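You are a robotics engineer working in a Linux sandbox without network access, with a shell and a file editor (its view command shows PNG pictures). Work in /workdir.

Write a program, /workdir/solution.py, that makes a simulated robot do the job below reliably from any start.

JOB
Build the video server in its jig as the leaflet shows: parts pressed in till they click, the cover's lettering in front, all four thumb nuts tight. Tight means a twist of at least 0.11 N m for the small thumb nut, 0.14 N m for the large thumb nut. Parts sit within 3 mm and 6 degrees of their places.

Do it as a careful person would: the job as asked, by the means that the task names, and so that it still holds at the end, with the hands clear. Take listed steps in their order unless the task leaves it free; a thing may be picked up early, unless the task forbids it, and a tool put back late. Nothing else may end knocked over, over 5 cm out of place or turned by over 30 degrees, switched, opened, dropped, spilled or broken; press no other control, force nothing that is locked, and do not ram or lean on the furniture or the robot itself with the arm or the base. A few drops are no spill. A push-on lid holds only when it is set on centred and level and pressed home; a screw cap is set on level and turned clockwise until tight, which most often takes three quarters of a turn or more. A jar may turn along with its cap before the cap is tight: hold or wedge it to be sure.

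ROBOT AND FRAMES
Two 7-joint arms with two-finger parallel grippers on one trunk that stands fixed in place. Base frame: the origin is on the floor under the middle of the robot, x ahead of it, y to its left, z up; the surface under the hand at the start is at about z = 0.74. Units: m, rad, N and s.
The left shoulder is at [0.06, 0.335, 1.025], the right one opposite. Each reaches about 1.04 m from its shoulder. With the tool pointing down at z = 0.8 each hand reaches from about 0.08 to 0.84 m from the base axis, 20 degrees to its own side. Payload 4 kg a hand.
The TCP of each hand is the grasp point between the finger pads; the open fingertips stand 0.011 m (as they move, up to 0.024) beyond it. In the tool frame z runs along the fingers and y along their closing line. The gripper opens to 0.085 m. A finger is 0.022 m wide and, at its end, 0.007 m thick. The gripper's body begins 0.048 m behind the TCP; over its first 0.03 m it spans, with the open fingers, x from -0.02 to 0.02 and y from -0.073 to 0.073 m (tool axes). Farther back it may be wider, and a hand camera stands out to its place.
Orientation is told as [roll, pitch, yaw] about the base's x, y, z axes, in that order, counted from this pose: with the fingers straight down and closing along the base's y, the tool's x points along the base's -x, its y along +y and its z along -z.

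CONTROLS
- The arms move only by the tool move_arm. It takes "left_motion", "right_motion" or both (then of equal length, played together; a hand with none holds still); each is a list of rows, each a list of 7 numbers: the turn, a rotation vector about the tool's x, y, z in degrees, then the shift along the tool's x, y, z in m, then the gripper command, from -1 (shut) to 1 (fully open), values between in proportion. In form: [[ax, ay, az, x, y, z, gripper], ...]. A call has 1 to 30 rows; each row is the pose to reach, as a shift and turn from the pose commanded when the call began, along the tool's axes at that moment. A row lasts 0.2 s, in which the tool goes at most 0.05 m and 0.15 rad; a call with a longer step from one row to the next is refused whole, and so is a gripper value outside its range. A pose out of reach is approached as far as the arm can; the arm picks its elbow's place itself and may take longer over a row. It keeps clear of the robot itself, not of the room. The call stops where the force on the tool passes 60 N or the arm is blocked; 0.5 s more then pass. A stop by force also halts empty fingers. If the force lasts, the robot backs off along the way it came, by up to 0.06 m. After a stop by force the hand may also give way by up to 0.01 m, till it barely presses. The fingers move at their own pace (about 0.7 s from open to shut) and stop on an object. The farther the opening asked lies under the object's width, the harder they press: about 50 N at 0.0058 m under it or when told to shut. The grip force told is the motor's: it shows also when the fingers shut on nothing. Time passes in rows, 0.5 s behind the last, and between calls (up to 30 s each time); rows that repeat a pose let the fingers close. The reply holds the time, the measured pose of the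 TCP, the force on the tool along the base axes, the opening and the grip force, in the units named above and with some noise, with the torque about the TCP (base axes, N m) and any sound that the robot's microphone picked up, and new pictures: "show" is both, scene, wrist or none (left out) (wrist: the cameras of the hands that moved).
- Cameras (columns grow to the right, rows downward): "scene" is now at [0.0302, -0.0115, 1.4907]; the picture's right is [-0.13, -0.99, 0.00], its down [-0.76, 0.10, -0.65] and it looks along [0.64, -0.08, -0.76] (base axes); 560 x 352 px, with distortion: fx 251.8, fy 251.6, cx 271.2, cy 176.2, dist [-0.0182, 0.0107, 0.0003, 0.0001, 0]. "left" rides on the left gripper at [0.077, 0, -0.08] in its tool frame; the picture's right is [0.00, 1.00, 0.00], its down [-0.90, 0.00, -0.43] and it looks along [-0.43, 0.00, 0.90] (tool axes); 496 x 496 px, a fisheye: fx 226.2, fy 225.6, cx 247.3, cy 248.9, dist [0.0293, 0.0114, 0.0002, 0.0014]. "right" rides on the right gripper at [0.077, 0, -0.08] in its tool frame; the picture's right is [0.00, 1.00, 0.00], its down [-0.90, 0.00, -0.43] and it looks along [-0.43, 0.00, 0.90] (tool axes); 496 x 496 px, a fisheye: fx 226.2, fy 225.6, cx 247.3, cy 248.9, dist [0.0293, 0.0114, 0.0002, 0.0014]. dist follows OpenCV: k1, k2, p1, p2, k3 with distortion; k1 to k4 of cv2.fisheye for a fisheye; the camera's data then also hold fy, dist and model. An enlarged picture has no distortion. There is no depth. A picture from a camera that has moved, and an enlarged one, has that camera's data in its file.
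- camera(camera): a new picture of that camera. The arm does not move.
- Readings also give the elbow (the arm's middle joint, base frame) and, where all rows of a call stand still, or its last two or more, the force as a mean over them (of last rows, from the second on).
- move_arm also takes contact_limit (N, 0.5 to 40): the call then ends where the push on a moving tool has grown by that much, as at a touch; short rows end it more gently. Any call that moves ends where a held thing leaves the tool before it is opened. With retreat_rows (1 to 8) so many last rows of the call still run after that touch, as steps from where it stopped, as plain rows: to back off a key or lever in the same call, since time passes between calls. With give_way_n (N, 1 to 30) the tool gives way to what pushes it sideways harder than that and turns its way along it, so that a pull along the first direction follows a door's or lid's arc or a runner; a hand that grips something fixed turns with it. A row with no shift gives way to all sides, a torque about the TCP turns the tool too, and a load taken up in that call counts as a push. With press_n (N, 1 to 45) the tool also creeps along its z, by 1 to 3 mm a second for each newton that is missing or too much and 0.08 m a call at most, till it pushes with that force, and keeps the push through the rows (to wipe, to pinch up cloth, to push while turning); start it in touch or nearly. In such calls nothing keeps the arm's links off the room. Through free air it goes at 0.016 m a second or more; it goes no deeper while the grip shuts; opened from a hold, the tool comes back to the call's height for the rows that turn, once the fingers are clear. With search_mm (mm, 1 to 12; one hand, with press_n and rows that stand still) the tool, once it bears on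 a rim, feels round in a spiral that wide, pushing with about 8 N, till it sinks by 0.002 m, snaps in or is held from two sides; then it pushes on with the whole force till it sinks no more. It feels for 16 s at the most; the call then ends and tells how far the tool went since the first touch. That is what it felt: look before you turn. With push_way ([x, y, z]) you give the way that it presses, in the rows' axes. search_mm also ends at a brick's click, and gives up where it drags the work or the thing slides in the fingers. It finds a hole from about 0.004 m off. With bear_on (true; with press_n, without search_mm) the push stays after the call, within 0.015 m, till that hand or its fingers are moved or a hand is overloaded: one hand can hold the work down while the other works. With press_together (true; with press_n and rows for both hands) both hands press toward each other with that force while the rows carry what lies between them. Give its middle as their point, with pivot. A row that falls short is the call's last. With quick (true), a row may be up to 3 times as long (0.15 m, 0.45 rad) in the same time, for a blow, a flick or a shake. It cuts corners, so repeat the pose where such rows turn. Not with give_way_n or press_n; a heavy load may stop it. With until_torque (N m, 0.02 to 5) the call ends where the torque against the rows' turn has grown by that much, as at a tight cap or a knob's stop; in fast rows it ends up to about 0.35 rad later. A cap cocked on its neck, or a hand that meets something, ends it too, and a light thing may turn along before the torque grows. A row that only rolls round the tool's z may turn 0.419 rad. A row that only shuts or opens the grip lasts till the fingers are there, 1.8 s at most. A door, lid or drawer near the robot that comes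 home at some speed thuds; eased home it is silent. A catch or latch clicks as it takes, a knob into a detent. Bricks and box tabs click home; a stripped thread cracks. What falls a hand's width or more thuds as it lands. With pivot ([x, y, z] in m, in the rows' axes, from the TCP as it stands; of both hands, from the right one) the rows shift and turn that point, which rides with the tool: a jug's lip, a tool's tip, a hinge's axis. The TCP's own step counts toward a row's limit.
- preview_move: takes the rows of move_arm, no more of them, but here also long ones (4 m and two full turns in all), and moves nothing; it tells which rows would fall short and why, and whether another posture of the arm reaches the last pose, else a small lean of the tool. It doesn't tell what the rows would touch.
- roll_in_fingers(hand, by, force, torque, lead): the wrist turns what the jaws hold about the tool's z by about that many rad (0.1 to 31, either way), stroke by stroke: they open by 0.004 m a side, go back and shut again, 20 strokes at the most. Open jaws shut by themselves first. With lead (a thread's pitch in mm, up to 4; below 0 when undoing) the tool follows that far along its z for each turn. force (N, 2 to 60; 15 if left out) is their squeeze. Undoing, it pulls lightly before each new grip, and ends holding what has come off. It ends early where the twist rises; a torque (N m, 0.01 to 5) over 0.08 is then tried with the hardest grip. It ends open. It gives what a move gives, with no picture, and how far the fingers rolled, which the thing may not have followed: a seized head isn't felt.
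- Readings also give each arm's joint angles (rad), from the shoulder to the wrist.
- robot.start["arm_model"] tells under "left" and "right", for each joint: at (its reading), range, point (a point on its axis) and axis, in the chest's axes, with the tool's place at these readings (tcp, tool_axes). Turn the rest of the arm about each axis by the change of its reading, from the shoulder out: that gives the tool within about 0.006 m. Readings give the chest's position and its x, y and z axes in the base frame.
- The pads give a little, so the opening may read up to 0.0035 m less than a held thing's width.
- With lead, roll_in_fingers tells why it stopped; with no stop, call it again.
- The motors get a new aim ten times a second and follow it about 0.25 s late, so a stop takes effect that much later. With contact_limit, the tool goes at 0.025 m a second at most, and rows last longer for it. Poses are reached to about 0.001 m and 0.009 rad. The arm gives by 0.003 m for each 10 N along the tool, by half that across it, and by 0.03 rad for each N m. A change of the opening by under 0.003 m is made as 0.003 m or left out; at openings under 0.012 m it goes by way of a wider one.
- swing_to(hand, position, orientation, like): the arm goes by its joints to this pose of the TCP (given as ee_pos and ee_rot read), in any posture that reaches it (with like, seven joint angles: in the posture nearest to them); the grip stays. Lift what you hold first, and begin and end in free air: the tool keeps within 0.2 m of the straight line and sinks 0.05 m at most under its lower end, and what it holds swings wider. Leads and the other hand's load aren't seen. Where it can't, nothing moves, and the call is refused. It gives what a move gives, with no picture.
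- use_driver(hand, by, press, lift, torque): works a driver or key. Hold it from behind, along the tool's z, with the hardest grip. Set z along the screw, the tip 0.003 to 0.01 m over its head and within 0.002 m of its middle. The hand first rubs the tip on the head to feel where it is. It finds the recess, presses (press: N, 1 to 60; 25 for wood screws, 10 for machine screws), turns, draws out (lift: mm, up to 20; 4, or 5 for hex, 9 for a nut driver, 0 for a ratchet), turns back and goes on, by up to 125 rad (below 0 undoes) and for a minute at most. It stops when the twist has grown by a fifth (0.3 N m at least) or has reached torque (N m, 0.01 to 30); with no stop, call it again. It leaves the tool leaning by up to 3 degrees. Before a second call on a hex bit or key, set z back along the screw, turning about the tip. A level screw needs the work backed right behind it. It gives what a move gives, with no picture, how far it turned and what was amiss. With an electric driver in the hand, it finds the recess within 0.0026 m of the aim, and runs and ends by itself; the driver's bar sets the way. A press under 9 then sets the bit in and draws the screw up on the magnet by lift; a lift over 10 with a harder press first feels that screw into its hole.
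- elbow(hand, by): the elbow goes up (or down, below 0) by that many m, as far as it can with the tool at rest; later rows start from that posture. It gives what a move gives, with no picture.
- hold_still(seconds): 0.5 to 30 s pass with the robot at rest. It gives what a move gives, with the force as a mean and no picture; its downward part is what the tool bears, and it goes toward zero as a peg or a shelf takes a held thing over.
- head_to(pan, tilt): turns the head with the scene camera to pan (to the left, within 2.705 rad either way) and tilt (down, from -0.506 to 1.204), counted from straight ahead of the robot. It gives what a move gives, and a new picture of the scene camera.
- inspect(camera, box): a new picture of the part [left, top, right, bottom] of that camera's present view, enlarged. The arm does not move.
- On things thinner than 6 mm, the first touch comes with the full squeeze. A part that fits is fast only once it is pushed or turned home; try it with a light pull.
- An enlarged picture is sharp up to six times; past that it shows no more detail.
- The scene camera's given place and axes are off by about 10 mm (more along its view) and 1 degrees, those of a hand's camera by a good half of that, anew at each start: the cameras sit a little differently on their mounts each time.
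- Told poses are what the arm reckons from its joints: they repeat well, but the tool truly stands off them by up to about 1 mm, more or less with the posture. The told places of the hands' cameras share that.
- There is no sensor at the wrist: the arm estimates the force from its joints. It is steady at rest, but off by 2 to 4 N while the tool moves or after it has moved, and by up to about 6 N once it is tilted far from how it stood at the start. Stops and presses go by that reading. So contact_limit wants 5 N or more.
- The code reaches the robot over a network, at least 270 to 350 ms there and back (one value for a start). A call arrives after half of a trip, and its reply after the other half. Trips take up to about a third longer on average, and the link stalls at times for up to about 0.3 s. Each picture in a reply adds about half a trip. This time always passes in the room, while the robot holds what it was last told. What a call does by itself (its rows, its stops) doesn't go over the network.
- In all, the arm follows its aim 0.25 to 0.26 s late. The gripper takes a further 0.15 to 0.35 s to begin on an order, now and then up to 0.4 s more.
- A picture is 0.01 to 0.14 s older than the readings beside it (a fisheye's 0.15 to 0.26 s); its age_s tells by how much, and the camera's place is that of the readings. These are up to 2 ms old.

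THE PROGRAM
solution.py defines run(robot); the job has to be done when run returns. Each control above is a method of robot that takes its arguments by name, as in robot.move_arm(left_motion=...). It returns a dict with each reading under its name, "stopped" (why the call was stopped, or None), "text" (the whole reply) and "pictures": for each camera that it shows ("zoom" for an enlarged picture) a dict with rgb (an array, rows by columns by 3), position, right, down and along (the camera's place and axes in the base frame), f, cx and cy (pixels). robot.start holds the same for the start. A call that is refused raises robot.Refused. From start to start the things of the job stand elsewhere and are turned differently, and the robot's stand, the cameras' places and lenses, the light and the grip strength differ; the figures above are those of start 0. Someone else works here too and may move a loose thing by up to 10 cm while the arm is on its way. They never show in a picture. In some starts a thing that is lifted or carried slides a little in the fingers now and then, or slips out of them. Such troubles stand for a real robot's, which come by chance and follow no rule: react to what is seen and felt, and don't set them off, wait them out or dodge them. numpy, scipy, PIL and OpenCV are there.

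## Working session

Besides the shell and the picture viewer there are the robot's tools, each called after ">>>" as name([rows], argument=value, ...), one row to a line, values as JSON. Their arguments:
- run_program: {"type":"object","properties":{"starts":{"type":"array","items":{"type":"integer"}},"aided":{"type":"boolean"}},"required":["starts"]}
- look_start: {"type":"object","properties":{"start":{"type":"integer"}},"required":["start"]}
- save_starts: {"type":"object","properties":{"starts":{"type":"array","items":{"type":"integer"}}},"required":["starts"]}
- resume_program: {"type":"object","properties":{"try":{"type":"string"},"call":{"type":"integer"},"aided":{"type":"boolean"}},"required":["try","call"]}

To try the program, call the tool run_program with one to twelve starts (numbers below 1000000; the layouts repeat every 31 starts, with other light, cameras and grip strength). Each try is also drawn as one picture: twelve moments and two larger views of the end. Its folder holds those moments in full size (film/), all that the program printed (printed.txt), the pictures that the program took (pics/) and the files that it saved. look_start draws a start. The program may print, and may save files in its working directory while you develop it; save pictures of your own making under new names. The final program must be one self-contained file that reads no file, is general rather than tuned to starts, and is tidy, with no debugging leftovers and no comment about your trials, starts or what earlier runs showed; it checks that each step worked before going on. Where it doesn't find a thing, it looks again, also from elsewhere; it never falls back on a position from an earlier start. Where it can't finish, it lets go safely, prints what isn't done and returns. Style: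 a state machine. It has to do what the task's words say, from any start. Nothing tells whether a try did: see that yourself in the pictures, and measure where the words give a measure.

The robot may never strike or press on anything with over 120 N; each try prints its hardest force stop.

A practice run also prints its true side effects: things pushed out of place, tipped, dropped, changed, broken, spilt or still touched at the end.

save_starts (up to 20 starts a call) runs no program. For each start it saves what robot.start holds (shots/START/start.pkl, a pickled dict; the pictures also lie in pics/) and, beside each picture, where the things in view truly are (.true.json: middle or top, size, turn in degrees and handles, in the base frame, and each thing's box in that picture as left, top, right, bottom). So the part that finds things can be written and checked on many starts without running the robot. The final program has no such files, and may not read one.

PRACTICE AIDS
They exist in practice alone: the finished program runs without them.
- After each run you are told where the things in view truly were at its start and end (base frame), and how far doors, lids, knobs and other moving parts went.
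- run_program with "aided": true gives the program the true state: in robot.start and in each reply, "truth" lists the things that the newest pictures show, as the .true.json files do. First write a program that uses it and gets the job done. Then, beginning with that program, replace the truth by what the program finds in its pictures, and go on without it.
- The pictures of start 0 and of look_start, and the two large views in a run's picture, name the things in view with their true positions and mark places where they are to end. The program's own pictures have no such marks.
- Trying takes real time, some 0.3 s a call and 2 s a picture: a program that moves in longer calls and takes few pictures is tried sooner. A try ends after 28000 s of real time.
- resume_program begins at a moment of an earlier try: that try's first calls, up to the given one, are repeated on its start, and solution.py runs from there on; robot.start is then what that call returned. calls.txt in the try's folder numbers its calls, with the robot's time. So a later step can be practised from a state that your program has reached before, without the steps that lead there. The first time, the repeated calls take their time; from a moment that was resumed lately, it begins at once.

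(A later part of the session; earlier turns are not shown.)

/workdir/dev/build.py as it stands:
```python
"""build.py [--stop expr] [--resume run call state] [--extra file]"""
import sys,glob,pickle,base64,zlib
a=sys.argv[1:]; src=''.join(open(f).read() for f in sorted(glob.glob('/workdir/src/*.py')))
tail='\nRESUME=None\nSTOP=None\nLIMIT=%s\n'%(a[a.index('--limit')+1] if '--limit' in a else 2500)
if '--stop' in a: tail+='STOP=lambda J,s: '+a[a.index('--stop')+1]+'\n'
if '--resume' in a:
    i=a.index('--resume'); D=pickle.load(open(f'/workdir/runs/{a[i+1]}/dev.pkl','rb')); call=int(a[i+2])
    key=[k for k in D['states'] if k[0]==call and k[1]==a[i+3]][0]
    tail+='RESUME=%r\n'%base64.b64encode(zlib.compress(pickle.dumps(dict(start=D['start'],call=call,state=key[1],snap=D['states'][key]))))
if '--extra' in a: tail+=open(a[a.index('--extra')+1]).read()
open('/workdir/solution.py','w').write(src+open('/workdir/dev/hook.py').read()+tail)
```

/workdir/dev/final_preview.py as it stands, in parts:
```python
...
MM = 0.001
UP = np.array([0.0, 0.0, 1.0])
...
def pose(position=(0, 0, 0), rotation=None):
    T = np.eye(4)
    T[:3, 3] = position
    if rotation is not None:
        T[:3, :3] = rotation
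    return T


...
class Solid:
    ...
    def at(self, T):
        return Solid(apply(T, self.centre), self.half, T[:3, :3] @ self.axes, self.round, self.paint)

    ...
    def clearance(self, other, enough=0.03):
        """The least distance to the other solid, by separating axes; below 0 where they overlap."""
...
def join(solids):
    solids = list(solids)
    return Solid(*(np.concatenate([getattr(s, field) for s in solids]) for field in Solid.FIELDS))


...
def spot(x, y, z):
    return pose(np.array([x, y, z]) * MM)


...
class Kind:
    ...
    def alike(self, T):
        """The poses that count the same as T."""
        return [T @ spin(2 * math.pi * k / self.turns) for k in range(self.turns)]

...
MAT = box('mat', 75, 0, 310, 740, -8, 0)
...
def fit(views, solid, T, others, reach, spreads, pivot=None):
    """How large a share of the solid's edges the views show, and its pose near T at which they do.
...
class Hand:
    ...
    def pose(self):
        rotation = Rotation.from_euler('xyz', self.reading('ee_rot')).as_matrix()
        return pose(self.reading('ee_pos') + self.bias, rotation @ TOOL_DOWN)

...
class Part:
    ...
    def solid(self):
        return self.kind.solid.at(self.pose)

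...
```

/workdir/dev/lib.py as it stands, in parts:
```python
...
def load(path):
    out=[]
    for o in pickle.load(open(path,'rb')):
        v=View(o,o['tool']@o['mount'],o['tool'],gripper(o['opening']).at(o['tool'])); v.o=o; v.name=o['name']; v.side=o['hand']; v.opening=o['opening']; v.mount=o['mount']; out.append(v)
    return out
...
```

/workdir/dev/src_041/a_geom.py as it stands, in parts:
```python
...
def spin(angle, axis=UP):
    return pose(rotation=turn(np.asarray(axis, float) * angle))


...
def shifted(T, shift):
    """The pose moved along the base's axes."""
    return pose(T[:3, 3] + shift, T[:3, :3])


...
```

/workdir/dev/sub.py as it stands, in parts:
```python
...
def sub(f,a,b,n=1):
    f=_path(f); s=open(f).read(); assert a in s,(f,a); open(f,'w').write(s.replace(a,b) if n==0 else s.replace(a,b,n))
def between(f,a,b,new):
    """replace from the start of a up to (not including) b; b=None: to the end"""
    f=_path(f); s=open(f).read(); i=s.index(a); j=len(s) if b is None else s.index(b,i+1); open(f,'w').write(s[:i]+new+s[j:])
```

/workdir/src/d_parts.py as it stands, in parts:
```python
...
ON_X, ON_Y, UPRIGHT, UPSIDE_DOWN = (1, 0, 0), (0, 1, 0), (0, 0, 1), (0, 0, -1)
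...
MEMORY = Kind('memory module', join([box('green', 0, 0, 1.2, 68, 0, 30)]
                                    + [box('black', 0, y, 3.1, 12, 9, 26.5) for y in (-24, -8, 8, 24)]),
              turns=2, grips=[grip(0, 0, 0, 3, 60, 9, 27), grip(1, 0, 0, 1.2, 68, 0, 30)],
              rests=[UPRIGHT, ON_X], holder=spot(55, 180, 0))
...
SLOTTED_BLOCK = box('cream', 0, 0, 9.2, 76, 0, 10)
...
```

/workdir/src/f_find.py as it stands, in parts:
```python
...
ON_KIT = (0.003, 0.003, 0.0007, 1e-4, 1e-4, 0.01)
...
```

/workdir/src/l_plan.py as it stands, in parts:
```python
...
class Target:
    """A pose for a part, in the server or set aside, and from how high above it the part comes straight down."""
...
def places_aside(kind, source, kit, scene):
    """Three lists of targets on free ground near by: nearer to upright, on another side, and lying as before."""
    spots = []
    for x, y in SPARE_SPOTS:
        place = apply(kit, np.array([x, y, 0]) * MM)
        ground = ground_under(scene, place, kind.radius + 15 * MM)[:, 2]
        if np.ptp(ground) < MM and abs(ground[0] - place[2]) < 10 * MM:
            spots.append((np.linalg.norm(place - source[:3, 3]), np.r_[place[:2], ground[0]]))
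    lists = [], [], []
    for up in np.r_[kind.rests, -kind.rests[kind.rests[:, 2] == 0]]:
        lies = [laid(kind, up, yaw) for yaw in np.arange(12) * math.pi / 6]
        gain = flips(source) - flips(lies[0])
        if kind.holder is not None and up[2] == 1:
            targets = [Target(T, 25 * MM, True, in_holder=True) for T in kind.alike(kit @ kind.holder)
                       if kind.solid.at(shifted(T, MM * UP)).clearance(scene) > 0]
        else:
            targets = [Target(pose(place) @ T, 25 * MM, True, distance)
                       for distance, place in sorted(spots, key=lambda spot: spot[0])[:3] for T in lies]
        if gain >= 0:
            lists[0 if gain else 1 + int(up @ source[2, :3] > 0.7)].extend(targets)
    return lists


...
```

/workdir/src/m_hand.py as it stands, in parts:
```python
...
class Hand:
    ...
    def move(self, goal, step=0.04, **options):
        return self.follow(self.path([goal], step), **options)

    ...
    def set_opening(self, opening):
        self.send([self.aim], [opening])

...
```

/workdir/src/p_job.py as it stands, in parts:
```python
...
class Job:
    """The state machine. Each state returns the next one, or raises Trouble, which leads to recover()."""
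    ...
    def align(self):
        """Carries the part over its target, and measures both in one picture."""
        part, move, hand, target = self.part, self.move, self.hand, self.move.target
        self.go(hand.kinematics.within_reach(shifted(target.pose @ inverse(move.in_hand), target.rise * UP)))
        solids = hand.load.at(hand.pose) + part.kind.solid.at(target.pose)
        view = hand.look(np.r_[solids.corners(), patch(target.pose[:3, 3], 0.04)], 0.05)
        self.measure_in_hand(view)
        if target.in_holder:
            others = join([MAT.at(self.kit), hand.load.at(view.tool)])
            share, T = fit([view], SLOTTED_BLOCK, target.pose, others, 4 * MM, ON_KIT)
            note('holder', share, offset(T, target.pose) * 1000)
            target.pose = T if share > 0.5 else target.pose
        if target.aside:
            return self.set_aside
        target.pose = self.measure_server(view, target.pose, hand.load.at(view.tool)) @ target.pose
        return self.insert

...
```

>>> resume_program(try="044_start71", call=412, aided=true)

```text
start 71: the program ran to its end; ended at 1267 s after 44 calls; force stops 0; side effects: none; picture: runs/045_start71/film.png
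truly, at the start (base frame, m): main board middle [0.73, -0.04, 0.766], turned -90.0 degrees; server cover middle [0.74, 0.165, 0.804], turned -90.0 degrees; small thumb nut middle [0.58, 0.08, 0.753], turned -90.0 degrees; small thumb nut middle [0.6, 0.145, 0.753], turned 59.0 degrees; heat sink middle [0.742, -0.137, 0.76], turned 99.0 degrees; memory module middle [0.635, 0.11, 0.763], turned -90.0 degrees; network card middle [0.619, 0.227, 0.753], turned 39.0 degrees; power block middle [0.565, 0.193, 0.758], turned -54.0 degrees; cooling fan middle [0.644, -0.446, 0.752], turned -25.0 degrees; disk cage middle [0.73, -0.25, 0.763], turned -90.0 degrees; small disk middle [0.735, -0.33, 0.783], turned -90.0 degrees; small disk middle [0.735, -0.39, 0.783], turned -90.0 degrees; large thumb nut middle [0.612, -0.222, 0.754], turned 24.0 degrees; large thumb nut middle [0.6, -0.275, 0.754], turned -90.0 degrees; server chassis middle [0.58, -0.07, 0.797], turned -90.0 degrees; server kit board middle [0.655, -0.07, 0.749], turned -90.0 degrees
truly, at the end (base frame, m): main board middle [0.579, -0.035, 0.766], turned -90.0 degrees; server cover middle [0.714, 0.107, 0.804], turned -91.0 degrees; small thumb nut middle [0.547, 0.001, 0.765], turned -124.0 degrees; small thumb nut middle [0.612, -0.075, 0.765], turned 32.0 degrees; heat sink middle [0.742, -0.137, 0.76], turned 99.0 degrees; memory module middle [0.536, -0.049, 0.775], turned -90.0 degrees; network card middle [0.571, -0.078, 0.78], turned 90.0 degrees; power block middle [0.587, 0.006, 0.773], turned 90.0 degrees; cooling fan middle [0.644, -0.447, 0.751], turned -24.0 degrees; disk cage middle [0.73, -0.25, 0.763], turned -90.0 degrees; small disk middle [0.735, -0.33, 0.783], turned -90.0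 degrees; small disk middle [0.735, -0.39, 0.783], turned -90.0 degrees; large thumb nut middle [0.612, -0.222, 0.754], turned 24.0 degrees; large thumb nut middle [0.6, -0.275, 0.754], turned -90.0 degrees; server chassis middle [0.58, -0.069, 0.797], turned -90.0 degrees; server kit board middle [0.655, -0.07, 0.749], turned -90.0 degrees
seated 6 calls 456 pics 7 cpu 69
```

```bash
cd /workdir; N=70 dev/lr 045_start71 390 520 "plan|TROUBLE|holder|down|in hand|pressed|check|searched|gripped|recognise mem"; grep -n "search_mm" runs/045_start71/log.txt | cut -c1-250
```

```text
[413 0s] # plan memory module left tool [17.3  0.  24.4] z [-0.61  0.   -0.79] y [ 0. -1. -0.] w 68.0 aside [ 55. 180.   0.] tilts [52, 38]
[418 1158s] # gripped memory module 0.068 0.068 43.4
[422 1166s] # in hand memory module 0.68 [-0.22 -0.02 -0.05 -0.03 -0.04  0.01] err [-0.58  0.53 -0.54] tilt 0/1
[422 1166s] # holder 0.8298 [ 2.75 -0.35 -0.37  0.   -0.   -5.5 ]
[426 1172s] # down memory module [-0.26 -0.37  0.18 -0.03 -0.35  0.16] F [-0.7  0.8  0.9] w 0.068
[434 1189s] # recognise memory module 0.87/0.68 0.84/0.69 0.84/0.69 err [-0.73  0.71 -0.78] tilt 0/0
[434 1189s] # plan memory module left tool [ 2.38  0.   33.07] z [-0.13  0.   -0.99] y [ 0. -1. -0.] w 68.0  [-42.   21.   11.6] tilts [7, 8]
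[440 1235s] # gripped memory module 0.068 0.068 44.2
[444 1240s] # in hand memory module 0.72 [-0.4  -0.09  0.06  0.02 -0.28 -0.01] err [ 0.04  1.09 -0.7 ] tilt 0/0
[446 1245s] # down memory module [ 0.12  0.12  5.18  0.04 -0.16  0.42] F [0.  1.1 0.3] w 0.068
[447 1254s] # searched memory module [-1.58  0.19  4.59 -0.93 -0.16  0.3 ] F [ 0.54 -0.5   6.65] w 0.068
[449 1257s] # pressed 14 [-0.5   0.   -1.   -0.34 -0.58  0.13] F [-0.82  0.09 12.21] w 0.068
[450 1259s] # pressed 24 [-0.5  -0.1  -2.4  -0.45 -0.92  0.05] F [-2.22  1.66 21.92] w 0.068
[451 1261s] # pressed 34 [-0.5   0.   -6.6  -0.61 -1.44 -0.09] F [-1.32  1.49 30.71] w 0.068
[452 1262s] # pressed 0 [-0.5   0.   -6.6  -0.61 -1.32  0.03] F [ 1.  -0.1  2.5] w 0.068
[456 1267s] # check memory module 0.85 [ 0.03  0.04 -1.38  0.02 -2.2  -0.05] err [-0.07  0.9  -2.27] tilt 2/4
90:[447 1254s]     move_arm {'press_n': 12, 'push_way': [0.28, 0.12, 0.95], 'search_mm': 4.0} stopped in row 3 (left hand): it sank and bears again, or is held from two sides {'the left tool went since the first touch': [-0.0013, 0.0007, -0.0005]}
```

```bash
cd /workdir; cat > dev/x.py <<'E'

_align=Job.align
cnt=[0]
def align(self):
    if self.part.kind is MEMORY and cnt[0]==0:
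        cnt[0]+=1
        h=self.hand
        h.move(shifted(h.pose,np.array([0,0,0.03]))); h.move(shifted(h.pose,np.array([-0.045,0,0.0]))@spin(0.3,ON_X)); h.set_opening(0.03); h.set_opening(0.0)
    return _align(self)
Job.align=align
_sa=Job.set_aside
def set_aside(self):
    t=self.move.target
    if t.in_holder: t.pose=shifted(t.pose,np.array([0.0025,0,0]))
    return _sa(self)
Job.set_aside=set_aside
E
python dev/build.py --resume 041_start63 320 plan --stop "J.part.kind is SINK" --limit 1700 --extra dev/x.py
```

```text
(no output)
```

>>> resume_program(try="041_start63", call=320, aided=true)

```text
start 63: the program ran to its end; ended at 1129 s after 83 calls; force stops 0; side effects: none; picture: runs/046_start63/film.png
truly, at the start (base frame, m): main board middle [0.73, -0.04, 0.766], turned -90.0 degrees; server cover middle [0.74, 0.165, 0.804], turned -90.0 degrees; small thumb nut middle [0.58, 0.08, 0.753], turned -90.0 degrees; small thumb nut middle [0.58, 0.13, 0.753], turned -90.0 degrees; heat sink middle [0.749, -0.166, 0.76], turned 157.0 degrees; memory module middle [0.635, 0.11, 0.763], turned -90.0 degrees; network card middle [0.693, 0.315, 0.749], turned 90.0 degrees; power block middle [0.584, 0.293, 0.758], turned 108.0 degrees; cooling fan middle [0.807, -0.438, 0.753], turned 86.0 degrees; disk cage middle [0.73, -0.25, 0.763], turned -90.0 degrees; small disk middle [0.735, -0.33, 0.783], turned -90.0 degrees; small disk middle [0.735, -0.39, 0.783], turned -90.0 degrees; large thumb nut middle [0.6, -0.225, 0.754], turned -90.0 degrees; large thumb nut middle [0.6, -0.275, 0.754], turned -90.0 degrees; server chassis middle [0.58, -0.07, 0.797], turned -90.0 degrees; server kit board middle [0.655, -0.07, 0.749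], turned -90.0 degrees
truly, at the end (base frame, m): main board middle [0.579, -0.035, 0.766], turned -90.0 degrees; server cover middle [0.74, 0.165, 0.804], turned -90.0 degrees; small thumb nut middle [0.548, 0.001, 0.765], turned -104.0 degrees; small thumb nut middle [0.612, -0.075, 0.765], turned -110.0 degrees; heat sink middle [0.749, -0.166, 0.76], turned 157.0 degrees; memory module middle [0.537, -0.049, 0.775], turned 90.0 degrees; network card middle [0.571, -0.078, 0.78], turned 90.0 degrees; power block middle [0.587, 0.006, 0.773], turned 90.0 degrees; cooling fan middle [0.807, -0.438, 0.753], turned 86.0 degrees; disk cage middle [0.73, -0.25, 0.763], turned -90.0 degrees; small disk middle [0.735, -0.33, 0.783], turned -90.0 degrees; small disk middle [0.735, -0.39, 0.783], turned -90.0 degrees; large thumb nut middle [0.6, -0.225, 0.754], turned -90.0 degrees; large thumb nut middle [0.6, -0.275, 0.754], turned -90.0 degrees; server chassis middle [0.58, -0.069, 0.797], turned -90.0 degrees; server kit board middle [0.655, -0.07, 0.749], turned -90.0 degrees
Trouble: the memory module left the fingers
seated 6 calls 403 pics 14 cpu 73
```

```bash
cd /workdir; N=70 dev/lr 046_start63 320 520 "plan|TROUBLE|holder|down|in hand|pressed|check|searched|gripped|recognise mem|search_mm"
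```

```text
[321 0s] # plan memory module left tool [-1.69  0.   45.85] z [ 0.07 -0.   -1.  ] y [-1.   -0.   -0.07] w 3.0  [-42.   21.   11.6] tilts [4, 4]
[326 919s] # gripped memory module 0.0032 0.003 37.2
[334 932s] # in hand memory module 0.62 [ 0.02 -0.09  0.24  0.33 -0.09 -0.21] err [ -49.11 -161.55   51.34] tilt 0/90
[336 937s] # down memory module [ 0.71 -0.74 -5.27 -0.32 -0.34  0.  ] F [-1.7  1.4  3.2] w 0.0
[336 937s] !! TROUBLE the memory module left the fingers
[348 957s] # recognise memory module 0.88/0.77 0.69/0.50 0.26/0.32 err [-0.07 -0.81  1.29] tilt 90/90
[355 974s] # recognise memory module 0.92/0.60 0.92/0.60 0.91/0.60 err [ 0.43 -0.25  0.62] tilt 90/90
[355 974s] # plan memory module right tool [15.77  0.   34.32] z [-0.5   0.   -0.87] y [ 0. -1. -0.] w 68.0 aside [ 55. 180.   0.] tilts [60, 30]
[362 1024s] # gripped memory module 0.068 0.068 42.8
[366 1033s] # in hand memory module 0.75 [ 0.95  0.23  0.63 -0.17 -0.45  0.12] err [-1.09  0.13  0.34] tilt 1/1
[366 1033s] # holder 0.6981 [ 1.94  0.63 -0.39  0.   -0.   -1.28]
[371 1040s] # down memory module [ 0.16 -0.44 10.53 -0.01  0.03 -0.18] F [ 0.4 -0.1 -0.9] w 0.068
[372 1053s]     move_arm {'press_n': 12, 'push_way': [0.62, -0.12, 0.78], 'search_mm': 4.0} stopped in row 3 (right hand): it sank and bears again, or is held from two sides {'the right tool
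[372 1053s] # searched memory module [-1.76  0.58  5.04 -1.09 -0.79  0.63] F [0.85 1.8  5.99] w 0.068
[382 1072s] # recognise memory module 0.89/0.68 0.85/0.68 0.85/0.68 err [-0.69 -0.68 -0.31] tilt 0/0
[382 1072s] # plan memory module left tool [ 1.69  0.   45.85] z [-0.07 -0.   -1.  ] y [ 1.   -0.   -0.07] w 3.0  [-42.   21.   11.6] tilts [4, 4]
[387 1090s] # gripped memory module 0.0032 0.003 37.4
[391 1095s] # in hand memory module 0.64 [-0.39  0.12 -0.22 -0.29 -0.34 -0.01] err [-0.21 -1.05 -0.1 ] tilt 1/1
[393 1099s] # down memory module [ 0.18 -0.2   5.49 -0.3  -0.01  0.11] F [0.7 0.4 2.4] w 0.0027
[394 1117s]     move_arm {'press_n': 12, 'push_way': [-0.13, 0.16, 0.98], 'search_mm': 4.0}  {'the left tool went since the first touch': [-0.0005, 0.0007, -0.0013]}
[394 1117s] # searched memory module [-0.19  0.34  4.09  0.04 -0.53  0.23] F [ 1.32 -0.51  8.8 ] w 0.0027
[396 1120s] # pressed 14 [ 0.    0.1  -0.1  -0.11 -0.4   0.06] F [ 0.02  1.9  11.6 ] w 0.0027
[397 1121s] # pressed 24 [ 0.2   0.3  -1.3  -0.4  -0.52  0.12] F [-1.35  3.36 21.81] w 0.0027
[398 1123s] # pressed 37.7 [ 0.2   0.   -5.6  -0.8  -1.03  0.13] F [-1.6   4.   33.86] w 0.0027
[399 1124s] # pressed 0 [ 0.    0.   -5.5  -0.8  -1.03  0.13] F [1.9 1.  1.7] w 0.0027
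[403 1128s] # check memory module 0.73 [ 0.18  0.43 -0.04 -0.43 -0.78  0.09] err [-0.51 -0.32 -0.43] tilt 1/1
```

```bash
cd /workdir; export OMP_NUM_THREADS=1 OPENBLAS_NUM_THREADS=1; cat > dev/p.py <<'E'
exec(open('/workdir/dev/sub.py').read())
between('l_plan',"        if kind.holder is not None and up[2] == 1:","        if gain >= 0:",'''        wobbly = kind.holder is not None and up[2] == 1
        targets = [Target(pose(place) @ T, 25 * MM, True, distance + 5 * wobbly)
                   for distance, place in sorted(spots, key=lambda spot: spot[0])[:3] for T in lies]
        if wobbly:
            targets += [Target(T, 25 * MM, True, in_holder=True) for T in kind.alike(kit @ kind.holder)
                        if kind.solid.at(shifted(T, MM * UP)).clearance(scene) > 0]
''')
sub('p_job','''        if target.in_holder:
            others = join([MAT.at(self.kit), hand.load.at(view.tool)])
            share, T = fit([view], SLOTTED_BLOCK, target.pose, others, 4 * MM, ON_KIT)
''','''        if target.in_holder:
            others = MAT.at(self.kit) + hand.load.at(view.tool)
            share, T = fit([view], MEMORY_HOLDER, target.pose, others, 4 * MM, ON_KIT)
''')
sub('d_parts','SLOTTED_BLOCK','MEMORY_HOLDER')
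E
python dev/p.py; sed -n 88,114p src/l_plan.py; cat dev/mcmem.py | head -30; timeout 500 python dev/mcmem.py 5 2>&1 | tail -12 | cut -c1-220; python dev/final.py dev/final_preview.py
```

```text
    return round(math.acos(np.clip(T[2, 2], -1, 1)) / (math.pi / 2))


def places_aside(kind, source, kit, scene):
    """Three lists of targets on free ground near by: nearer to upright, on another side, and lying as before."""
    spots = []
    for x, y in SPARE_SPOTS:
        place = apply(kit, np.array([x, y, 0]) * MM)
        ground = ground_under(scene, place, kind.radius + 15 * MM)[:, 2]
        if np.ptp(ground) < MM and abs(ground[0] - place[2]) < 10 * MM:
            spots.append((np.linalg.norm(place - source[:3, 3]), np.r_[place[:2], ground[0]]))
    lists = [], [], []
    for up in np.r_[kind.rests, -kind.rests[kind.rests[:, 2] == 0]]:
        lies = [laid(kind, up, yaw) for yaw in np.arange(12) * math.pi / 6]
        gain = flips(source) - flips(lies[0])
        wobbly = kind.holder is not None and up[2] == 1
        targets = [Target(pose(place) @ T, 25 * MM, True, distance + 5 * wobbly)
                   for distance, place in sorted(spots, key=lambda spot: spot[0])[:3] for T in lies]
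        if wobbly:
            targets += [Target(T, 25 * MM, True, in_holder=True) for T in kind.alike(kit @ kind.holder)
                        if kind.solid.at(shifted(T, MM * UP)).clearance(scene) > 0]
        if gain >= 0:
            lists[0 if gain else 1 + int(up @ source[2, :3] > 0.7)].extend(targets)
    return lists


def free_turn(hand, nut, kind, scene):
import sys
argv=sys.argv; sys.argv=sys.argv[:1]
exec(open('/workdir/dev/mc.py').read())
def one(seed):
    J,sh=layout(seed); rng=np.random.default_rng(seed)
    for p in J.parts:
        if p.kind is MEMORY: break
        p.seated=True; p.pose=J.kit@p.seat
    J.part=p; scene=J.scene(p)
    while True:
        place=J.on_kit(rng.uniform(-70,70),rng.uniform(125,240))
        T=pose(place)@laid(MEMORY,np.array([1.,0,0]),rng.uniform(0,6.28))
        if MEMORY.solid.at(shifted(T,0.5*MM*UP)).clearance(scene)>0: break
    p.pose=T; out=[]; t0=time.process_time()
    for step in range(5):
        m=None
        for stops,limit in USUAL_TIERS+DARING_TIERS:
            m=J.first_move(p.pose,stops,limit)
            if m: break
        if not m: out.append('NONE'); break
        tl=[round(float(np.degrees(np.arccos(-(U@m.pick)[2,2].clip(-1,1))))) for U in (p.pose,m.target.pose)]
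        out.append(f'({stops},{limit}) {m.hand.name[0]} w{m.width*1000:.0f} c{m.cost:.1f} {tl} '+('seat' if not m.target.aside else 'holder' if m.target.pose[2,2]>0.9 else 'flat'))
        if not m.target.aside: break
        p.pose=m.target.pose
    return f'{seed} '+' | '.join(out)+f' t {time.process_time()-t0:.0f}'
with mp.Pool(2) as P:
    for r in P.imap_unordered(one,range(int(argv[1]))): print(r,flush=True)
1 (1,12) l w68 c7.8 [60, 30] holder | (0,6) l w3 c2.7 [4, 4] seat t 57
2 (1,12) r w68 c8.6 [30, 60] holder | (0,6) l w3 c2.7 [4, 4] seat t 56
0 (2,12) l w68 c6.4 [0, 0] flat | (1,12) r w68 c7.7 [60, 30] holder | (0,6) l w3 c2.7 [4, 4] seat t 121
4 (1,12) r w68 c8.7 [37, 52] holder | (0,6) l w3 c2.7 [4, 4] seat t 64
3 (1,12) r w68 c8.3 [30, 60] holder | (0,6) l w3 c2.7 [4, 4] seat t 106
2069 lines
```

```bash
cd /workdir; rm -rf dev/src_047; cp -r src dev/src_047; python dev/build.py --limit 4500
```

```text
(no output)
```

>>> run_program(starts=[99,110,111,106,107,109,93,101,102,95,103,108], aided=true)

```text
start 99: the program ran to its end; ended at 2534 s after 872 calls; force stops 0; side effects: none; picture: runs/047_start99/film.png
truly, at the start (base frame, m): main board middle [0.73, -0.04, 0.766], turned -90.0 degrees; server cover middle [0.74, 0.165, 0.804], turned -90.0 degrees; small thumb nut middle [0.575, 0.094, 0.753], turned 48.0 degrees; small thumb nut middle [0.58, 0.13, 0.753], turned -90.0 degrees; heat sink middle [0.703, -0.137, 0.76], turned -5.0 degrees; memory module middle [0.635, 0.11, 0.763], turned -90.0 degrees; network card middle [0.602, 0.276, 0.753], turned 29.0 degrees; power block middle [0.569, 0.178, 0.758], turned 127.0 degrees; cooling fan middle [0.548, -0.352, 0.753], turned 41.0 degrees; disk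 cage middle [0.743, -0.266, 0.763], turned -71.0 degrees; small disk middle [0.735, -0.33, 0.783], turned -90.0 degrees; small disk middle [0.735, -0.39, 0.783], turned -90.0 degrees; large thumb nut middle [0.6, -0.225, 0.754], turned -90.0 degrees; large thumb nut middle [0.6, -0.275, 0.754], turned -90.0 degrees; server chassis middle [0.58, -0.07, 0.797], turned -90.0 degrees; server kit board middle [0.655, -0.07, 0.749], turned -90.0 degrees
truly, at the end (base frame, m): main board middle [0.58, -0.035, 0.766], turned -90.0 degrees; server cover middle [0.739, 0.179, 0.804], turned -92.0 degrees; small thumb nut middle [0.548, 0.0, 0.765], turned 32.0 degrees; small thumb nut middle [0.612, -0.076, 0.765], turned -108.0 degrees; heat sink middle [0.576, -0.035, 0.774], turned -90.0 degrees; memory module middle [0.538, -0.049, 0.775], turned 90.0 degrees; network card middle [0.572, -0.078, 0.78], turned 89.0 degrees; power block middle [0.588, 0.006, 0.773], turned 90.0 degrees; cooling fan middle [0.576, -0.035, 0.787], turned 0.0 degrees; disk cage middle [0.58, -0.132, 0.767], turned -90.0 degrees; small disk middle [0.731, 0.013, 0.762], turned -90.0 degrees; small disk middle [0.581, -0.147, 0.791], turned -90.0 degrees; large thumb nut middle [0.6, -0.225, 0.754], turned -90.0 degrees; large thumb nut middle [0.6, -0.275, 0.754], turned -90.0 degrees
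Trouble: the hand did not get through: stopped in row 7 (left hand): the held thing left the tool; the commanded pose is now the measured one
Trouble: the hand did not get through: stopped in row 12 (right hand): the held thing left the tool; the commanded pose is now the measured one
Trouble: there is no way to hold the small disk
Trouble: there is no way to hold the small disk
Trouble: there is no way to hold the small disk
Trouble: there is no way to hold the small disk
Trouble: there is no way to hold the small disk
Trouble: there is no way to hold the small disk
Trouble: there is no way to hold the small disk
Trouble: the hand does not reach its goal
Trouble: the hand did not get through: something is in its way
Trouble: there is no way to hold the small disk
Trouble: there is no way to hold the small disk
Trouble: there is no way to hold the small disk
Trouble: there is no way to hold the small disk
Trouble: there is no way to hold the small disk
Not done: small disk, server cover, large thumb nut, large thumb nut
seated 10 calls 872 pics 193 cpu 744

start 110: the program ran to its end; ended at 1722 s after 623 calls; force stops 0; side effects: none; picture: runs/047_start110/film.png
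truly, at the start (base frame, m): main board middle [0.73, -0.04, 0.766], turned -90.0 degrees; server cover middle [0.74, 0.165, 0.804], turned -90.0 degrees; small thumb nut middle [0.58, 0.08, 0.753], turned -90.0 degrees; small thumb nut middle [0.593, 0.116, 0.753], turned 34.0 degrees; heat sink middle [0.758, -0.15, 0.76], turned -147.0 degrees; memory module middle [0.635, 0.11, 0.763], turned -90.0 degrees; network card middle [0.566, 0.299, 0.753], turned 53.0 degrees; power block middle [0.608, 0.227, 0.758], turned -31.0 degrees; cooling fan middle [0.608, -0.431, 0.753], turned -40.0 degrees; disk cage middle [0.73, -0.25, 0.763], turned -90.0 degrees; small disk middle [0.735, -0.33, 0.783], turned -90.0 degrees; small disk middle [0.735, -0.39, 0.783], turned -90.0 degrees; large thumb nut middle [0.6, -0.225, 0.754], turned -90.0 degrees; large thumb nut middle [0.6, -0.275, 0.754], turned -90.0 degrees; server chassis middle [0.58, -0.07, 0.797], turned -90.0 degrees; server kit board middle [0.655, -0.07, 0.749], turned -90.0 degrees
truly, at the end (base frame, m): main board middle [0.579, -0.036, 0.766], turned -90.0 degrees; server cover middle [0.58, -0.071, 0.808], turned -90.0 degrees; small thumb nut middle [0.612, -0.076, 0.765], turned -130.0 degrees; small thumb nut middle [0.548, 0.0, 0.765], turned 9.0 degrees; memory module middle [0.537, -0.049, 0.775], turned -90.0 degrees; power block middle [0.587, 0.005, 0.773], turned 90.0 degrees; large thumb nut middle [0.58, 0.03, 0.843], turned -102.0 degrees; large thumb nut middle [0.58, -0.17, 0.843], turned -116.0 degrees
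Trouble: the large thumb nut is not where it was
The server is built.
seated 14 calls 623 pics 113 cpu 190

start 111: the program ran to its end; ended at 2102 s after 765 calls; force stops 0; side effects: none; picture: runs/047_start111/film.png
truly, at the start (base frame, m): main board middle [0.73, -0.04, 0.766], turned -90.0 degrees; server cover middle [0.74, 0.165, 0.804], turned -90.0 degrees; small thumb nut middle [0.58, 0.08, 0.753], turned -90.0 degrees; small thumb nut middle [0.58, 0.13, 0.753], turned -90.0 degrees; heat sink middle [0.694, -0.148, 0.76], turned 102.0 degrees; memory module middle [0.635, 0.11, 0.763], turned -90.0 degrees; network card middle [0.577, 0.202, 0.753], turned -32.0 degrees; power block middle [0.572, 0.275, 0.758], turned -164.0 degrees; cooling fan middle [0.602, -0.367, 0.753], turned -144.0 degrees; disk cage middle [0.763, -0.171, 0.763], turned -1.0 degrees; small disk middle [0.735, -0.33, 0.783], turned -90.0 degrees; small disk middle [0.735, -0.39, 0.783], turned -90.0 degrees; large thumb nut middle [0.6, -0.225, 0.754], turned -90.0 degrees; large thumb nut middle [0.6, -0.275, 0.754], turned -90.0 degrees; server chassis middle [0.58, -0.07, 0.797], turned -90.0 degrees; server kit board middle [0.655, -0.07, 0.749], turned -90.0 degrees
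truly, at the end (base frame, m): main board middle [0.579, -0.036, 0.766], turned -90.0 degrees; server cover middle [0.58, -0.071, 0.808], turned -90.0 degrees; small thumb nut middle [0.611, -0.076, 0.765], turned -135.0 degrees; small thumb nut middle [0.547, 0.0, 0.765], turned -103.0 degrees; heat sink middle [0.575, -0.036, 0.774], turned 90.0 degrees; memory module middle [0.537, -0.05, 0.775], turned 90.0 degrees; disk cage middle [0.579, -0.132, 0.767], turned -90.0 degrees; large thumb nut middle [0.579, 0.03, 0.843], turned -47.0 degrees; large thumb nut middle [0.579, -0.17, 0.843], turned -104.0 degrees
Trouble: the hand did not get through: stopped in row 5 (left hand): the held thing left the tool; the commanded pose is now the measured one
Trouble: the hand did not get through: stopped in row 5 (right hand): the held thing left the tool; the commanded pose is now the measured one
The server is built.
seated 14 calls 765 pics 146 cpu 300

start 106: the program ran to its end; ended at 1701 s after 594 calls; force stops 0; side effects: none; picture: runs/047_start106/film.png
truly, at the start (base frame, m): main board middle [0.73, -0.04, 0.766], turned -90.0 degrees; server cover middle [0.74, 0.165, 0.804], turned -90.0 degrees; small thumb nut middle [0.589, 0.1, 0.753], turned 67.0 degrees; small thumb nut middle [0.58, 0.13, 0.753], turned -90.0 degrees; heat sink middle [0.689, -0.183, 0.76], turned 84.0 degrees; memory module middle [0.635, 0.11, 0.763], turned -90.0 degrees; network card middle [0.628, 0.297, 0.753], turned 41.0 degrees; power block middle [0.574, 0.295, 0.758], turned 82.0 degrees; cooling fan middle [0.682, -0.436, 0.753], turned -157.0 degrees; disk cage middle [0.73, -0.25, 0.763], turned -90.0 degrees; small disk middle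 [0.735, -0.33, 0.783], turned -90.0 degrees; small disk middle [0.735, -0.39, 0.783], turned -90.0 degrees; large thumb nut middle [0.606, -0.216, 0.754], turned -143.0 degrees; large thumb nut middle [0.613, -0.291, 0.754], turned 32.0 degrees; server chassis middle [0.58, -0.07, 0.797], turned -90.0 degrees; server kit board middle [0.655, -0.07, 0.749], turned -90.0 degrees
truly, at the end (base frame, m): main board middle [0.579, -0.036, 0.766], turned -90.0 degrees; server cover middle [0.58, -0.071, 0.808], turned -90.0 degrees; small thumb nut middle [0.548, 0.0, 0.765], turned 33.0 degrees; small thumb nut middle [0.612, -0.077, 0.765], turned -168.0 degrees; heat sink middle [0.575, -0.036, 0.774], turned 90.0 degrees; memory module middle [0.537, -0.05, 0.775], turned -90.0 degrees; disk cage middle [0.58, -0.133, 0.767], turned -90.0 degrees; small disk middle [0.58, -0.118, 0.791], turned -90.0 degrees; large thumb nut middle [0.58, -0.171, 0.843], turned -161.0 degrees; large thumb nut middle [0.58, 0.029, 0.843], turned 7.0 degrees
The server is built.
seated 14 calls 594 pics 101 cpu 194

start 107: the program ran to its end; ended at 1712 s after 621 calls; force stops 0; side effects: none; picture: runs/047_start107/film.png
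truly, at the start (base frame, m): main board middle [0.729, -0.017, 0.766], turned 171.0 degrees; server cover middle [0.74, 0.165, 0.804], turned -90.0 degrees; small thumb nut middle [0.592, 0.114, 0.753], turned -64.0 degrees; small thumb nut middle [0.577, 0.149, 0.753], turned 176.0 degrees; heat sink middle [0.744, -0.134, 0.76], turned 12.0 degrees; memory module middle [0.635, 0.11, 0.763], turned -90.0 degrees; network card middle [0.629, 0.237, 0.753], turned 6.0 degrees; power block middle [0.566, 0.28, 0.758], turned -34.0 degrees; cooling fan middle [0.586, -0.384, 0.753], turned 61.0 degrees; disk cage middle [0.73, -0.25, 0.763], turned -90.0 degrees; small disk middle [0.735, -0.33, 0.783], turned -90.0 degrees; small disk middle [0.735, -0.39, 0.783], turned -90.0 degrees; large thumb nut middle [0.6, -0.225, 0.754], turned -90.0 degrees; large thumb nut middle [0.6, -0.275, 0.754], turned -90.0 degrees; server chassis middle [0.58, -0.07, 0.797], turned -90.0 degrees; server kit board middle [0.655, -0.07, 0.749], turned -90.0 degrees
truly, at the end (base frame, m): main board middle [0.579, -0.036, 0.766], turned -90.0 degrees; server cover middle [0.58, -0.071, 0.808], turned -90.0 degrees; small thumb nut middle [0.548, 0.0, 0.765], turned -99.0 degrees; small thumb nut middle [0.612, -0.076, 0.765], turned 148.0 degrees; heat sink middle [0.575, -0.036, 0.774], turned -90.0 degrees; memory module middle [0.537, -0.049, 0.775], turned -90.0 degrees; network card middle [0.571, -0.079, 0.78], turned 90.0 degrees; large thumb nut middle [0.58, -0.17, 0.843], turned -108.0 degrees; large thumb nut middle [0.58, 0.03, 0.843], turned -108.0 degrees
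Trouble: the main board does not go into its place
The server is built.
seated 14 calls 621 pics 108 cpu 182

start 109: the program ran to its end; ended at 1952 s after 705 calls; force stops 0; side effects: none; picture: runs/047_start109/film.png
truly, at the start (base frame, m): main board middle [0.73, -0.04, 0.766], turned -90.0 degrees; server cover middle [0.74, 0.165, 0.804], turned -90.0 degrees; small thumb nut middle [0.58, 0.08, 0.753], turned -90.0 degrees; small thumb nut middle [0.58, 0.13, 0.753], turned -90.0 degrees; heat sink middle [0.735, -0.186, 0.76], turned -17.0 degrees; memory module middle [0.635, 0.11, 0.763], turned -90.0 degrees; network card middle [0.592, 0.288, 0.753], turned 50.0 degrees; power block middle [0.673, 0.319, 0.753], turned 114.0 degrees; cooling fan middle [0.584, -0.341, 0.753], turned 170.0 degrees; disk cage middle [0.73, -0.25, 0.763], turned -90.0 degrees; small disk middle [0.735, -0.33, 0.783], turned -90.0 degrees; small disk middle [0.735, -0.39, 0.783], turned -90.0 degrees; large thumb nut middle [0.6, -0.225, 0.754], turned -90.0 degrees; large thumb nut middle [0.6, -0.275, 0.754], turned -90.0 degrees; server chassis middle [0.58, -0.07, 0.797], turned -90.0 degrees; server kit board middle [0.655, -0.07, 0.749], turned -90.0 degrees
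truly, at the end (base frame, m): main board middle [0.579, -0.035, 0.766], turned -90.0 degrees; server cover middle [0.58, -0.07, 0.808], turned -90.0 degrees; small thumb nut middle [0.612, -0.076, 0.765], turned -131.0 degrees; small thumb nut middle [0.548, 0.0, 0.765], turned -118.0 degrees; memory module middle [0.537, -0.049, 0.775], turned -90.0 degrees; network card middle [0.571, -0.078, 0.78], turned 90.0 degrees; large thumb nut middle [0.58, -0.17, 0.843], turned -113.0 degrees; large thumb nut middle [0.58, 0.03, 0.843], turned -95.0 degrees
Trouble: the hand did not get through: stopped in row 13 (right hand): the held thing left the tool; the commanded pose is now the measured one
The server is built.
seated 14 calls 705 pics 132 cpu 260

start 93: the program ran to its end; ended at 1980 s after 700 calls; force stops 0; side effects: none; picture: runs/047_start93/film.png
truly, at the start (base frame, m): main board middle [0.742, -0.051, 0.766], turned 89.0 degrees; server cover middle [0.74, 0.165, 0.804], turned -90.0 degrees; small thumb nut middle [0.58, 0.08, 0.753], turned -90.0 degrees; small thumb nut middle [0.593, 0.116, 0.753], turned -134.0 degrees; heat sink middle [0.715, -0.16, 0.76], turned -90.0 degrees; memory module middle [0.635, 0.11, 0.763], turned -90.0 degrees; network card middle [0.546, 0.303, 0.752], turned 108.0 degrees; power block middle [0.616, 0.316, 0.752], turned 84.0 degrees; cooling fan middle [0.63, -0.411, 0.753], turned -49.0 degrees; disk cage middle [0.751, -0.252, 0.763], turned 117.0 degrees; small disk middle [0.735, -0.33, 0.783], turned -90.0 degrees; small disk middle [0.735, -0.39, 0.783], turned -90.0 degrees; large thumb nut middle [0.6, -0.225, 0.754], turned -90.0 degrees; large thumb nut middle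 [0.6, -0.275, 0.754], turned -90.0 degrees; server chassis middle [0.58, -0.07, 0.797], turned -90.0 degrees; server kit board middle [0.655, -0.07, 0.749], turned -90.0 degrees
truly, at the end (base frame, m): main board middle [0.58, -0.036, 0.766], turned -90.0 degrees; server cover middle [0.581, -0.071, 0.808], turned -90.0 degrees; small thumb nut middle [0.548, 0.0, 0.765], turned -118.0 degrees; small thumb nut middle [0.612, -0.076, 0.765], turned -157.0 degrees; heat sink middle [0.576, -0.036, 0.774], turned -90.0 degrees; memory module middle [0.538, -0.05, 0.775], turned -90.0 degrees; disk cage middle [0.58, -0.132, 0.767], turned 90.0 degrees; small disk middle [0.58, -0.117, 0.791], turned -90.0 degrees; large thumb nut middle [0.58, 0.03, 0.843], turned -118.0 degrees; large thumb nut middle [0.58, -0.17, 0.843], turned -109.0 degrees
Trouble: the hand did not get through: something is in its way
The server is built.
seated 14 calls 700 pics 128 cpu 272

start 101: the program ran to its end; ended at 1798 s after 646 calls; force stops 0; side effects: none; picture: runs/047_start101/film.png
truly, at the start (base frame, m): main board middle [0.73, -0.04, 0.766], turned -90.0 degrees; server cover middle [0.74, 0.165, 0.804], turned -90.0 degrees; small thumb nut middle [0.599, 0.061, 0.753], turned 5.0 degrees; small thumb nut middle [0.58, 0.13, 0.753], turned -90.0 degrees; heat sink middle [0.705, -0.183, 0.76], turned 43.0 degrees; memory module middle [0.635, 0.11, 0.763], turned -90.0 degrees; network card middle [0.69, 0.297, 0.753], turned 96.0 degrees; power block middle [0.6, 0.251, 0.758], turned -16.0 degrees; cooling fan middle [0.745, -0.443, 0.752], turned -37.0 degrees; disk cage middle [0.707, -0.259, 0.763], turned -83.0 degrees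; small disk middle [0.735, -0.33, 0.783], turned -90.0 degrees; small disk middle [0.735, -0.39, 0.783], turned -90.0 degrees; large thumb nut middle [0.6, -0.225, 0.754], turned -90.0 degrees; large thumb nut middle [0.61, -0.276, 0.754], turned 0.0 degrees; server chassis middle [0.58, -0.07, 0.797], turned -90.0 degrees; server kit board middle [0.655, -0.07, 0.749], turned -90.0 degrees
truly, at the end (base frame, m): main board middle [0.579, -0.036, 0.766], turned -90.0 degrees; server cover middle [0.58, -0.071, 0.808], turned -90.0 degrees; small thumb nut middle [0.612, -0.076, 0.765], turned -81.0 degrees; small thumb nut middle [0.548, 0.0, 0.765], turned -117.0 degrees; memory module middle [0.537, -0.05, 0.775], turned -90.0 degrees; large thumb nut middle [0.58, 0.03, 0.843], turned -116.0 degrees; large thumb nut middle [0.58, -0.17, 0.843], turned -16.0 degrees
The server is built.
seated 14 calls 646 pics 113 cpu 226

start 102: the program ran to its end; ended at 1715 s after 633 calls; force stops 0; side effects: none; picture: runs/047_start102/film.png
truly, at the start (base frame, m): main board middle [0.73, -0.04, 0.766], turned -90.0 degrees; server cover middle [0.74, 0.165, 0.804], turned -90.0 degrees; small thumb nut middle [0.58, 0.08, 0.753], turned -90.0 degrees; small thumb nut middle [0.6, 0.145, 0.753], turned 59.0 degrees; heat sink middle [0.742, -0.137, 0.76], turned 99.0 degrees; memory module middle [0.635, 0.11, 0.763], turned -90.0 degrees; network card middle [0.62, 0.227, 0.753], turned 39.0 degrees; power block middle [0.565, 0.193, 0.758], turned -54.0 degrees; cooling fan middle [0.644, -0.446, 0.752], turned -25.0 degrees; disk cage middle [0.73, -0.25, 0.763], turned -90.0 degrees; small disk middle [0.735, -0.33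, 0.783], turned -90.0 degrees; small disk middle [0.735, -0.39, 0.783], turned -90.0 degrees; large thumb nut middle [0.612, -0.222, 0.754], turned 24.0 degrees; large thumb nut middle [0.6, -0.275, 0.754], turned -90.0 degrees; server chassis middle [0.58, -0.07, 0.797], turned -90.0 degrees; server kit board middle [0.655, -0.07, 0.749], turned -90.0 degrees
truly, at the end (base frame, m): main board middle [0.579, -0.035, 0.766], turned -90.0 degrees; server cover middle [0.579, -0.07, 0.808], turned -90.0 degrees; small thumb nut middle [0.612, -0.076, 0.765], turned -141.0 degrees; small thumb nut middle [0.548, 0.0, 0.765], turned 33.0 degrees; memory module middle [0.537, -0.049, 0.775], turned -90.0 degrees; large thumb nut middle [0.58, -0.17, 0.843], turned 0.0 degrees; large thumb nut middle [0.58, 0.03, 0.843], turned -103.0 degrees
Trouble: the network card has moved
The server is built.
seated 14 calls 633 pics 109 cpu 185

start 95: the program ran to its end; ended at 1808 s after 637 calls; force stops 0; side effects: none; picture: runs/047_start95/film.png
truly, at the start (base frame, m): main board middle [0.73, -0.04, 0.766], turned -90.0 degrees; server cover middle [0.74, 0.165, 0.804], turned -90.0 degrees; small thumb nut middle [0.582, 0.101, 0.753], turned -93.0 degrees; small thumb nut middle [0.58, 0.13, 0.753], turned -90.0 degrees; heat sink middle [0.715, -0.16, 0.76], turned -90.0 degrees; memory module middle [0.635, 0.11, 0.763], turned -90.0 degrees; network card middle [0.573, 0.171, 0.753], turned -67.0 degrees; power block middle [0.633, 0.231, 0.758], turned -145.0 degrees; cooling fan middle [0.613, -0.413, 0.753], turned 2.0 degrees; disk cage middle [0.73, -0.25, 0.763], turned -90.0 degrees; small disk middle [0.735, -0.33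, 0.783], turned -90.0 degrees; small disk middle [0.735, -0.39, 0.783], turned -90.0 degrees; large thumb nut middle [0.614, -0.227, 0.754], turned -26.0 degrees; large thumb nut middle [0.619, -0.271, 0.754], turned -175.0 degrees; server chassis middle [0.58, -0.07, 0.797], turned -90.0 degrees; server kit board middle [0.655, -0.07, 0.749], turned -90.0 degrees
truly, at the end (base frame, m): main board middle [0.58, -0.036, 0.766], turned -90.0 degrees; server cover middle [0.58, -0.071, 0.808], turned -90.0 degrees; small thumb nut middle [0.612, -0.076, 0.765], turned 154.0 degrees; heat sink middle [0.576, -0.036, 0.774], turned -90.0 degrees; memory module middle [0.538, -0.05, 0.775], turned -90.0 degrees; disk cage middle [0.58, -0.132, 0.767], turned -90.0 degrees; small disk middle [0.58, -0.117, 0.791], turned -90.0 degrees; small disk middle [0.58, -0.147, 0.791], turned -90.0 degrees; large thumb nut middle [0.581, 0.03, 0.843], turned -42.0 degrees; large thumb nut middle [0.58, -0.17, 0.843], turned 167.0 degrees
The server is built.
seated 14 calls 637 pics 110 cpu 210

start 103: the program ran to its end; ended at 1894 s after 691 calls; force stops 0; side effects: none; picture: runs/047_start103/film.png
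truly, at the start (base frame, m): main board middle [0.751, -0.028, 0.766], turned 99.0 degrees; server cover middle [0.74, 0.165, 0.804], turned -90.0 degrees; small thumb nut middle [0.562, 0.08, 0.753], turned -148.0 degrees; small thumb nut middle [0.58, 0.13, 0.753], turned -90.0 degrees; heat sink middle [0.715, -0.16, 0.76], turned -90.0 degrees; memory module middle [0.635, 0.11, 0.763], turned -90.0 degrees; network card middle [0.582, 0.229, 0.753], turned 39.0 degrees; power block middle [0.627, 0.25, 0.761], turned -90.0 degrees; cooling fan middle [0.813, -0.448, 0.751], turned 106.0 degrees; disk cage middle [0.73, -0.25, 0.763], turned -90.0 degrees; small disk middle [0.735, -0.33, 0.783], turned -90.0 degrees; small disk middle [0.735, -0.39, 0.783], turned -90.0 degrees; large thumb nut middle [0.6, -0.225, 0.754], turned -90.0 degrees; large thumb nut middle [0.587, -0.264, 0.754], turned -152.0 degrees; server chassis middle [0.58, -0.07, 0.797], turned -90.0 degrees; server kit board middle [0.655, -0.07, 0.749], turned -90.0 degrees
truly, at the end (base frame, m): main board middle [0.58, -0.035, 0.766], turned -90.0 degrees; server cover middle [0.581, -0.07, 0.808], turned -90.0 degrees; small thumb nut middle [0.612, -0.076, 0.765], turned 160.0 degrees; small thumb nut middle [0.549, 0.0, 0.765], turned -116.0 degrees; heat sink middle [0.576, -0.035, 0.774], turned -90.0 degrees; memory module middle [0.538, -0.049, 0.775], turned -91.0 degrees; power block middle [0.588, 0.006, 0.773], turned -90.0 degrees; large thumb nut middle [0.58, -0.17, 0.843], turned -120.0 degrees; large thumb nut middle [0.581, 0.03, 0.843], turned 166.0 degrees
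Trouble: the hand did not get through: stopped in row 13 (right hand): the held thing left the tool; the commanded pose is now the measured one
Trouble: the hand did not get through: stopped in row 1 (right hand): the held thing left the tool; the commanded pose is now the measured one
The server is built.
seated 14 calls 691 pics 130 cpu 248

start 108: the program ran to its end; ended at 1749 s after 624 calls; force stops 0; side effects: none; picture: runs/047_start108/film.png
truly, at the start (base frame, m): main board middle [0.73, -0.04, 0.766], turned -90.0 degrees; server cover middle [0.74, 0.165, 0.804], turned -90.0 degrees; small thumb nut middle [0.58, 0.08, 0.753], turned -90.0 degrees; small thumb nut middle [0.58, 0.13, 0.753], turned -90.0 degrees; heat sink middle [0.707, -0.182, 0.76], turned 144.0 degrees; memory module middle [0.635, 0.11, 0.763], turned -90.0 degrees; network card middle [0.553, 0.302, 0.749], turned 89.0 degrees; power block middle [0.64, 0.229, 0.758], turned 29.0 degrees; cooling fan middle [0.633, -0.408, 0.753], turned 113.0 degrees; disk cage middle [0.73, -0.25, 0.763], turned -90.0 degrees; small disk middle [0.735, -0.33, 0.783], turned -90.0 degrees; small disk middle [0.735, -0.39, 0.783], turned -90.0 degrees; large thumb nut middle [0.6, -0.225, 0.754], turned -90.0 degrees; large thumb nut middle [0.6, -0.275, 0.754], turned -90.0 degrees; server chassis middle [0.58, -0.07, 0.797], turned -90.0 degrees; server kit board middle [0.655, -0.07, 0.749], turned -90.0 degrees
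truly, at the end (base frame, m): main board middle [0.579, -0.035, 0.766], turned -90.0 degrees; server cover middle [0.58, -0.069, 0.808], turned -90.0 degrees; small thumb nut middle [0.548, 0.001, 0.765], turned -130.0 degrees; small thumb nut middle [0.612, -0.075, 0.765], turned -111.0 degrees; memory module middle [0.537, -0.049, 0.775], turned -90.0 degrees; disk cage middle [0.58, -0.131, 0.767], turned -90.0 degrees; small disk middle [0.58, -0.116, 0.791], turned -90.0 degrees; large thumb nut middle [0.58, -0.169, 0.843], turned -131.0 degrees; large thumb nut middle [0.58, 0.031, 0.843], turned -118.0 degrees
Trouble: the small thumb nut has moved
Trouble: the small thumb nut is not where it was
The server is built.
seated 14 calls 624 pics 111 cpu 191
```

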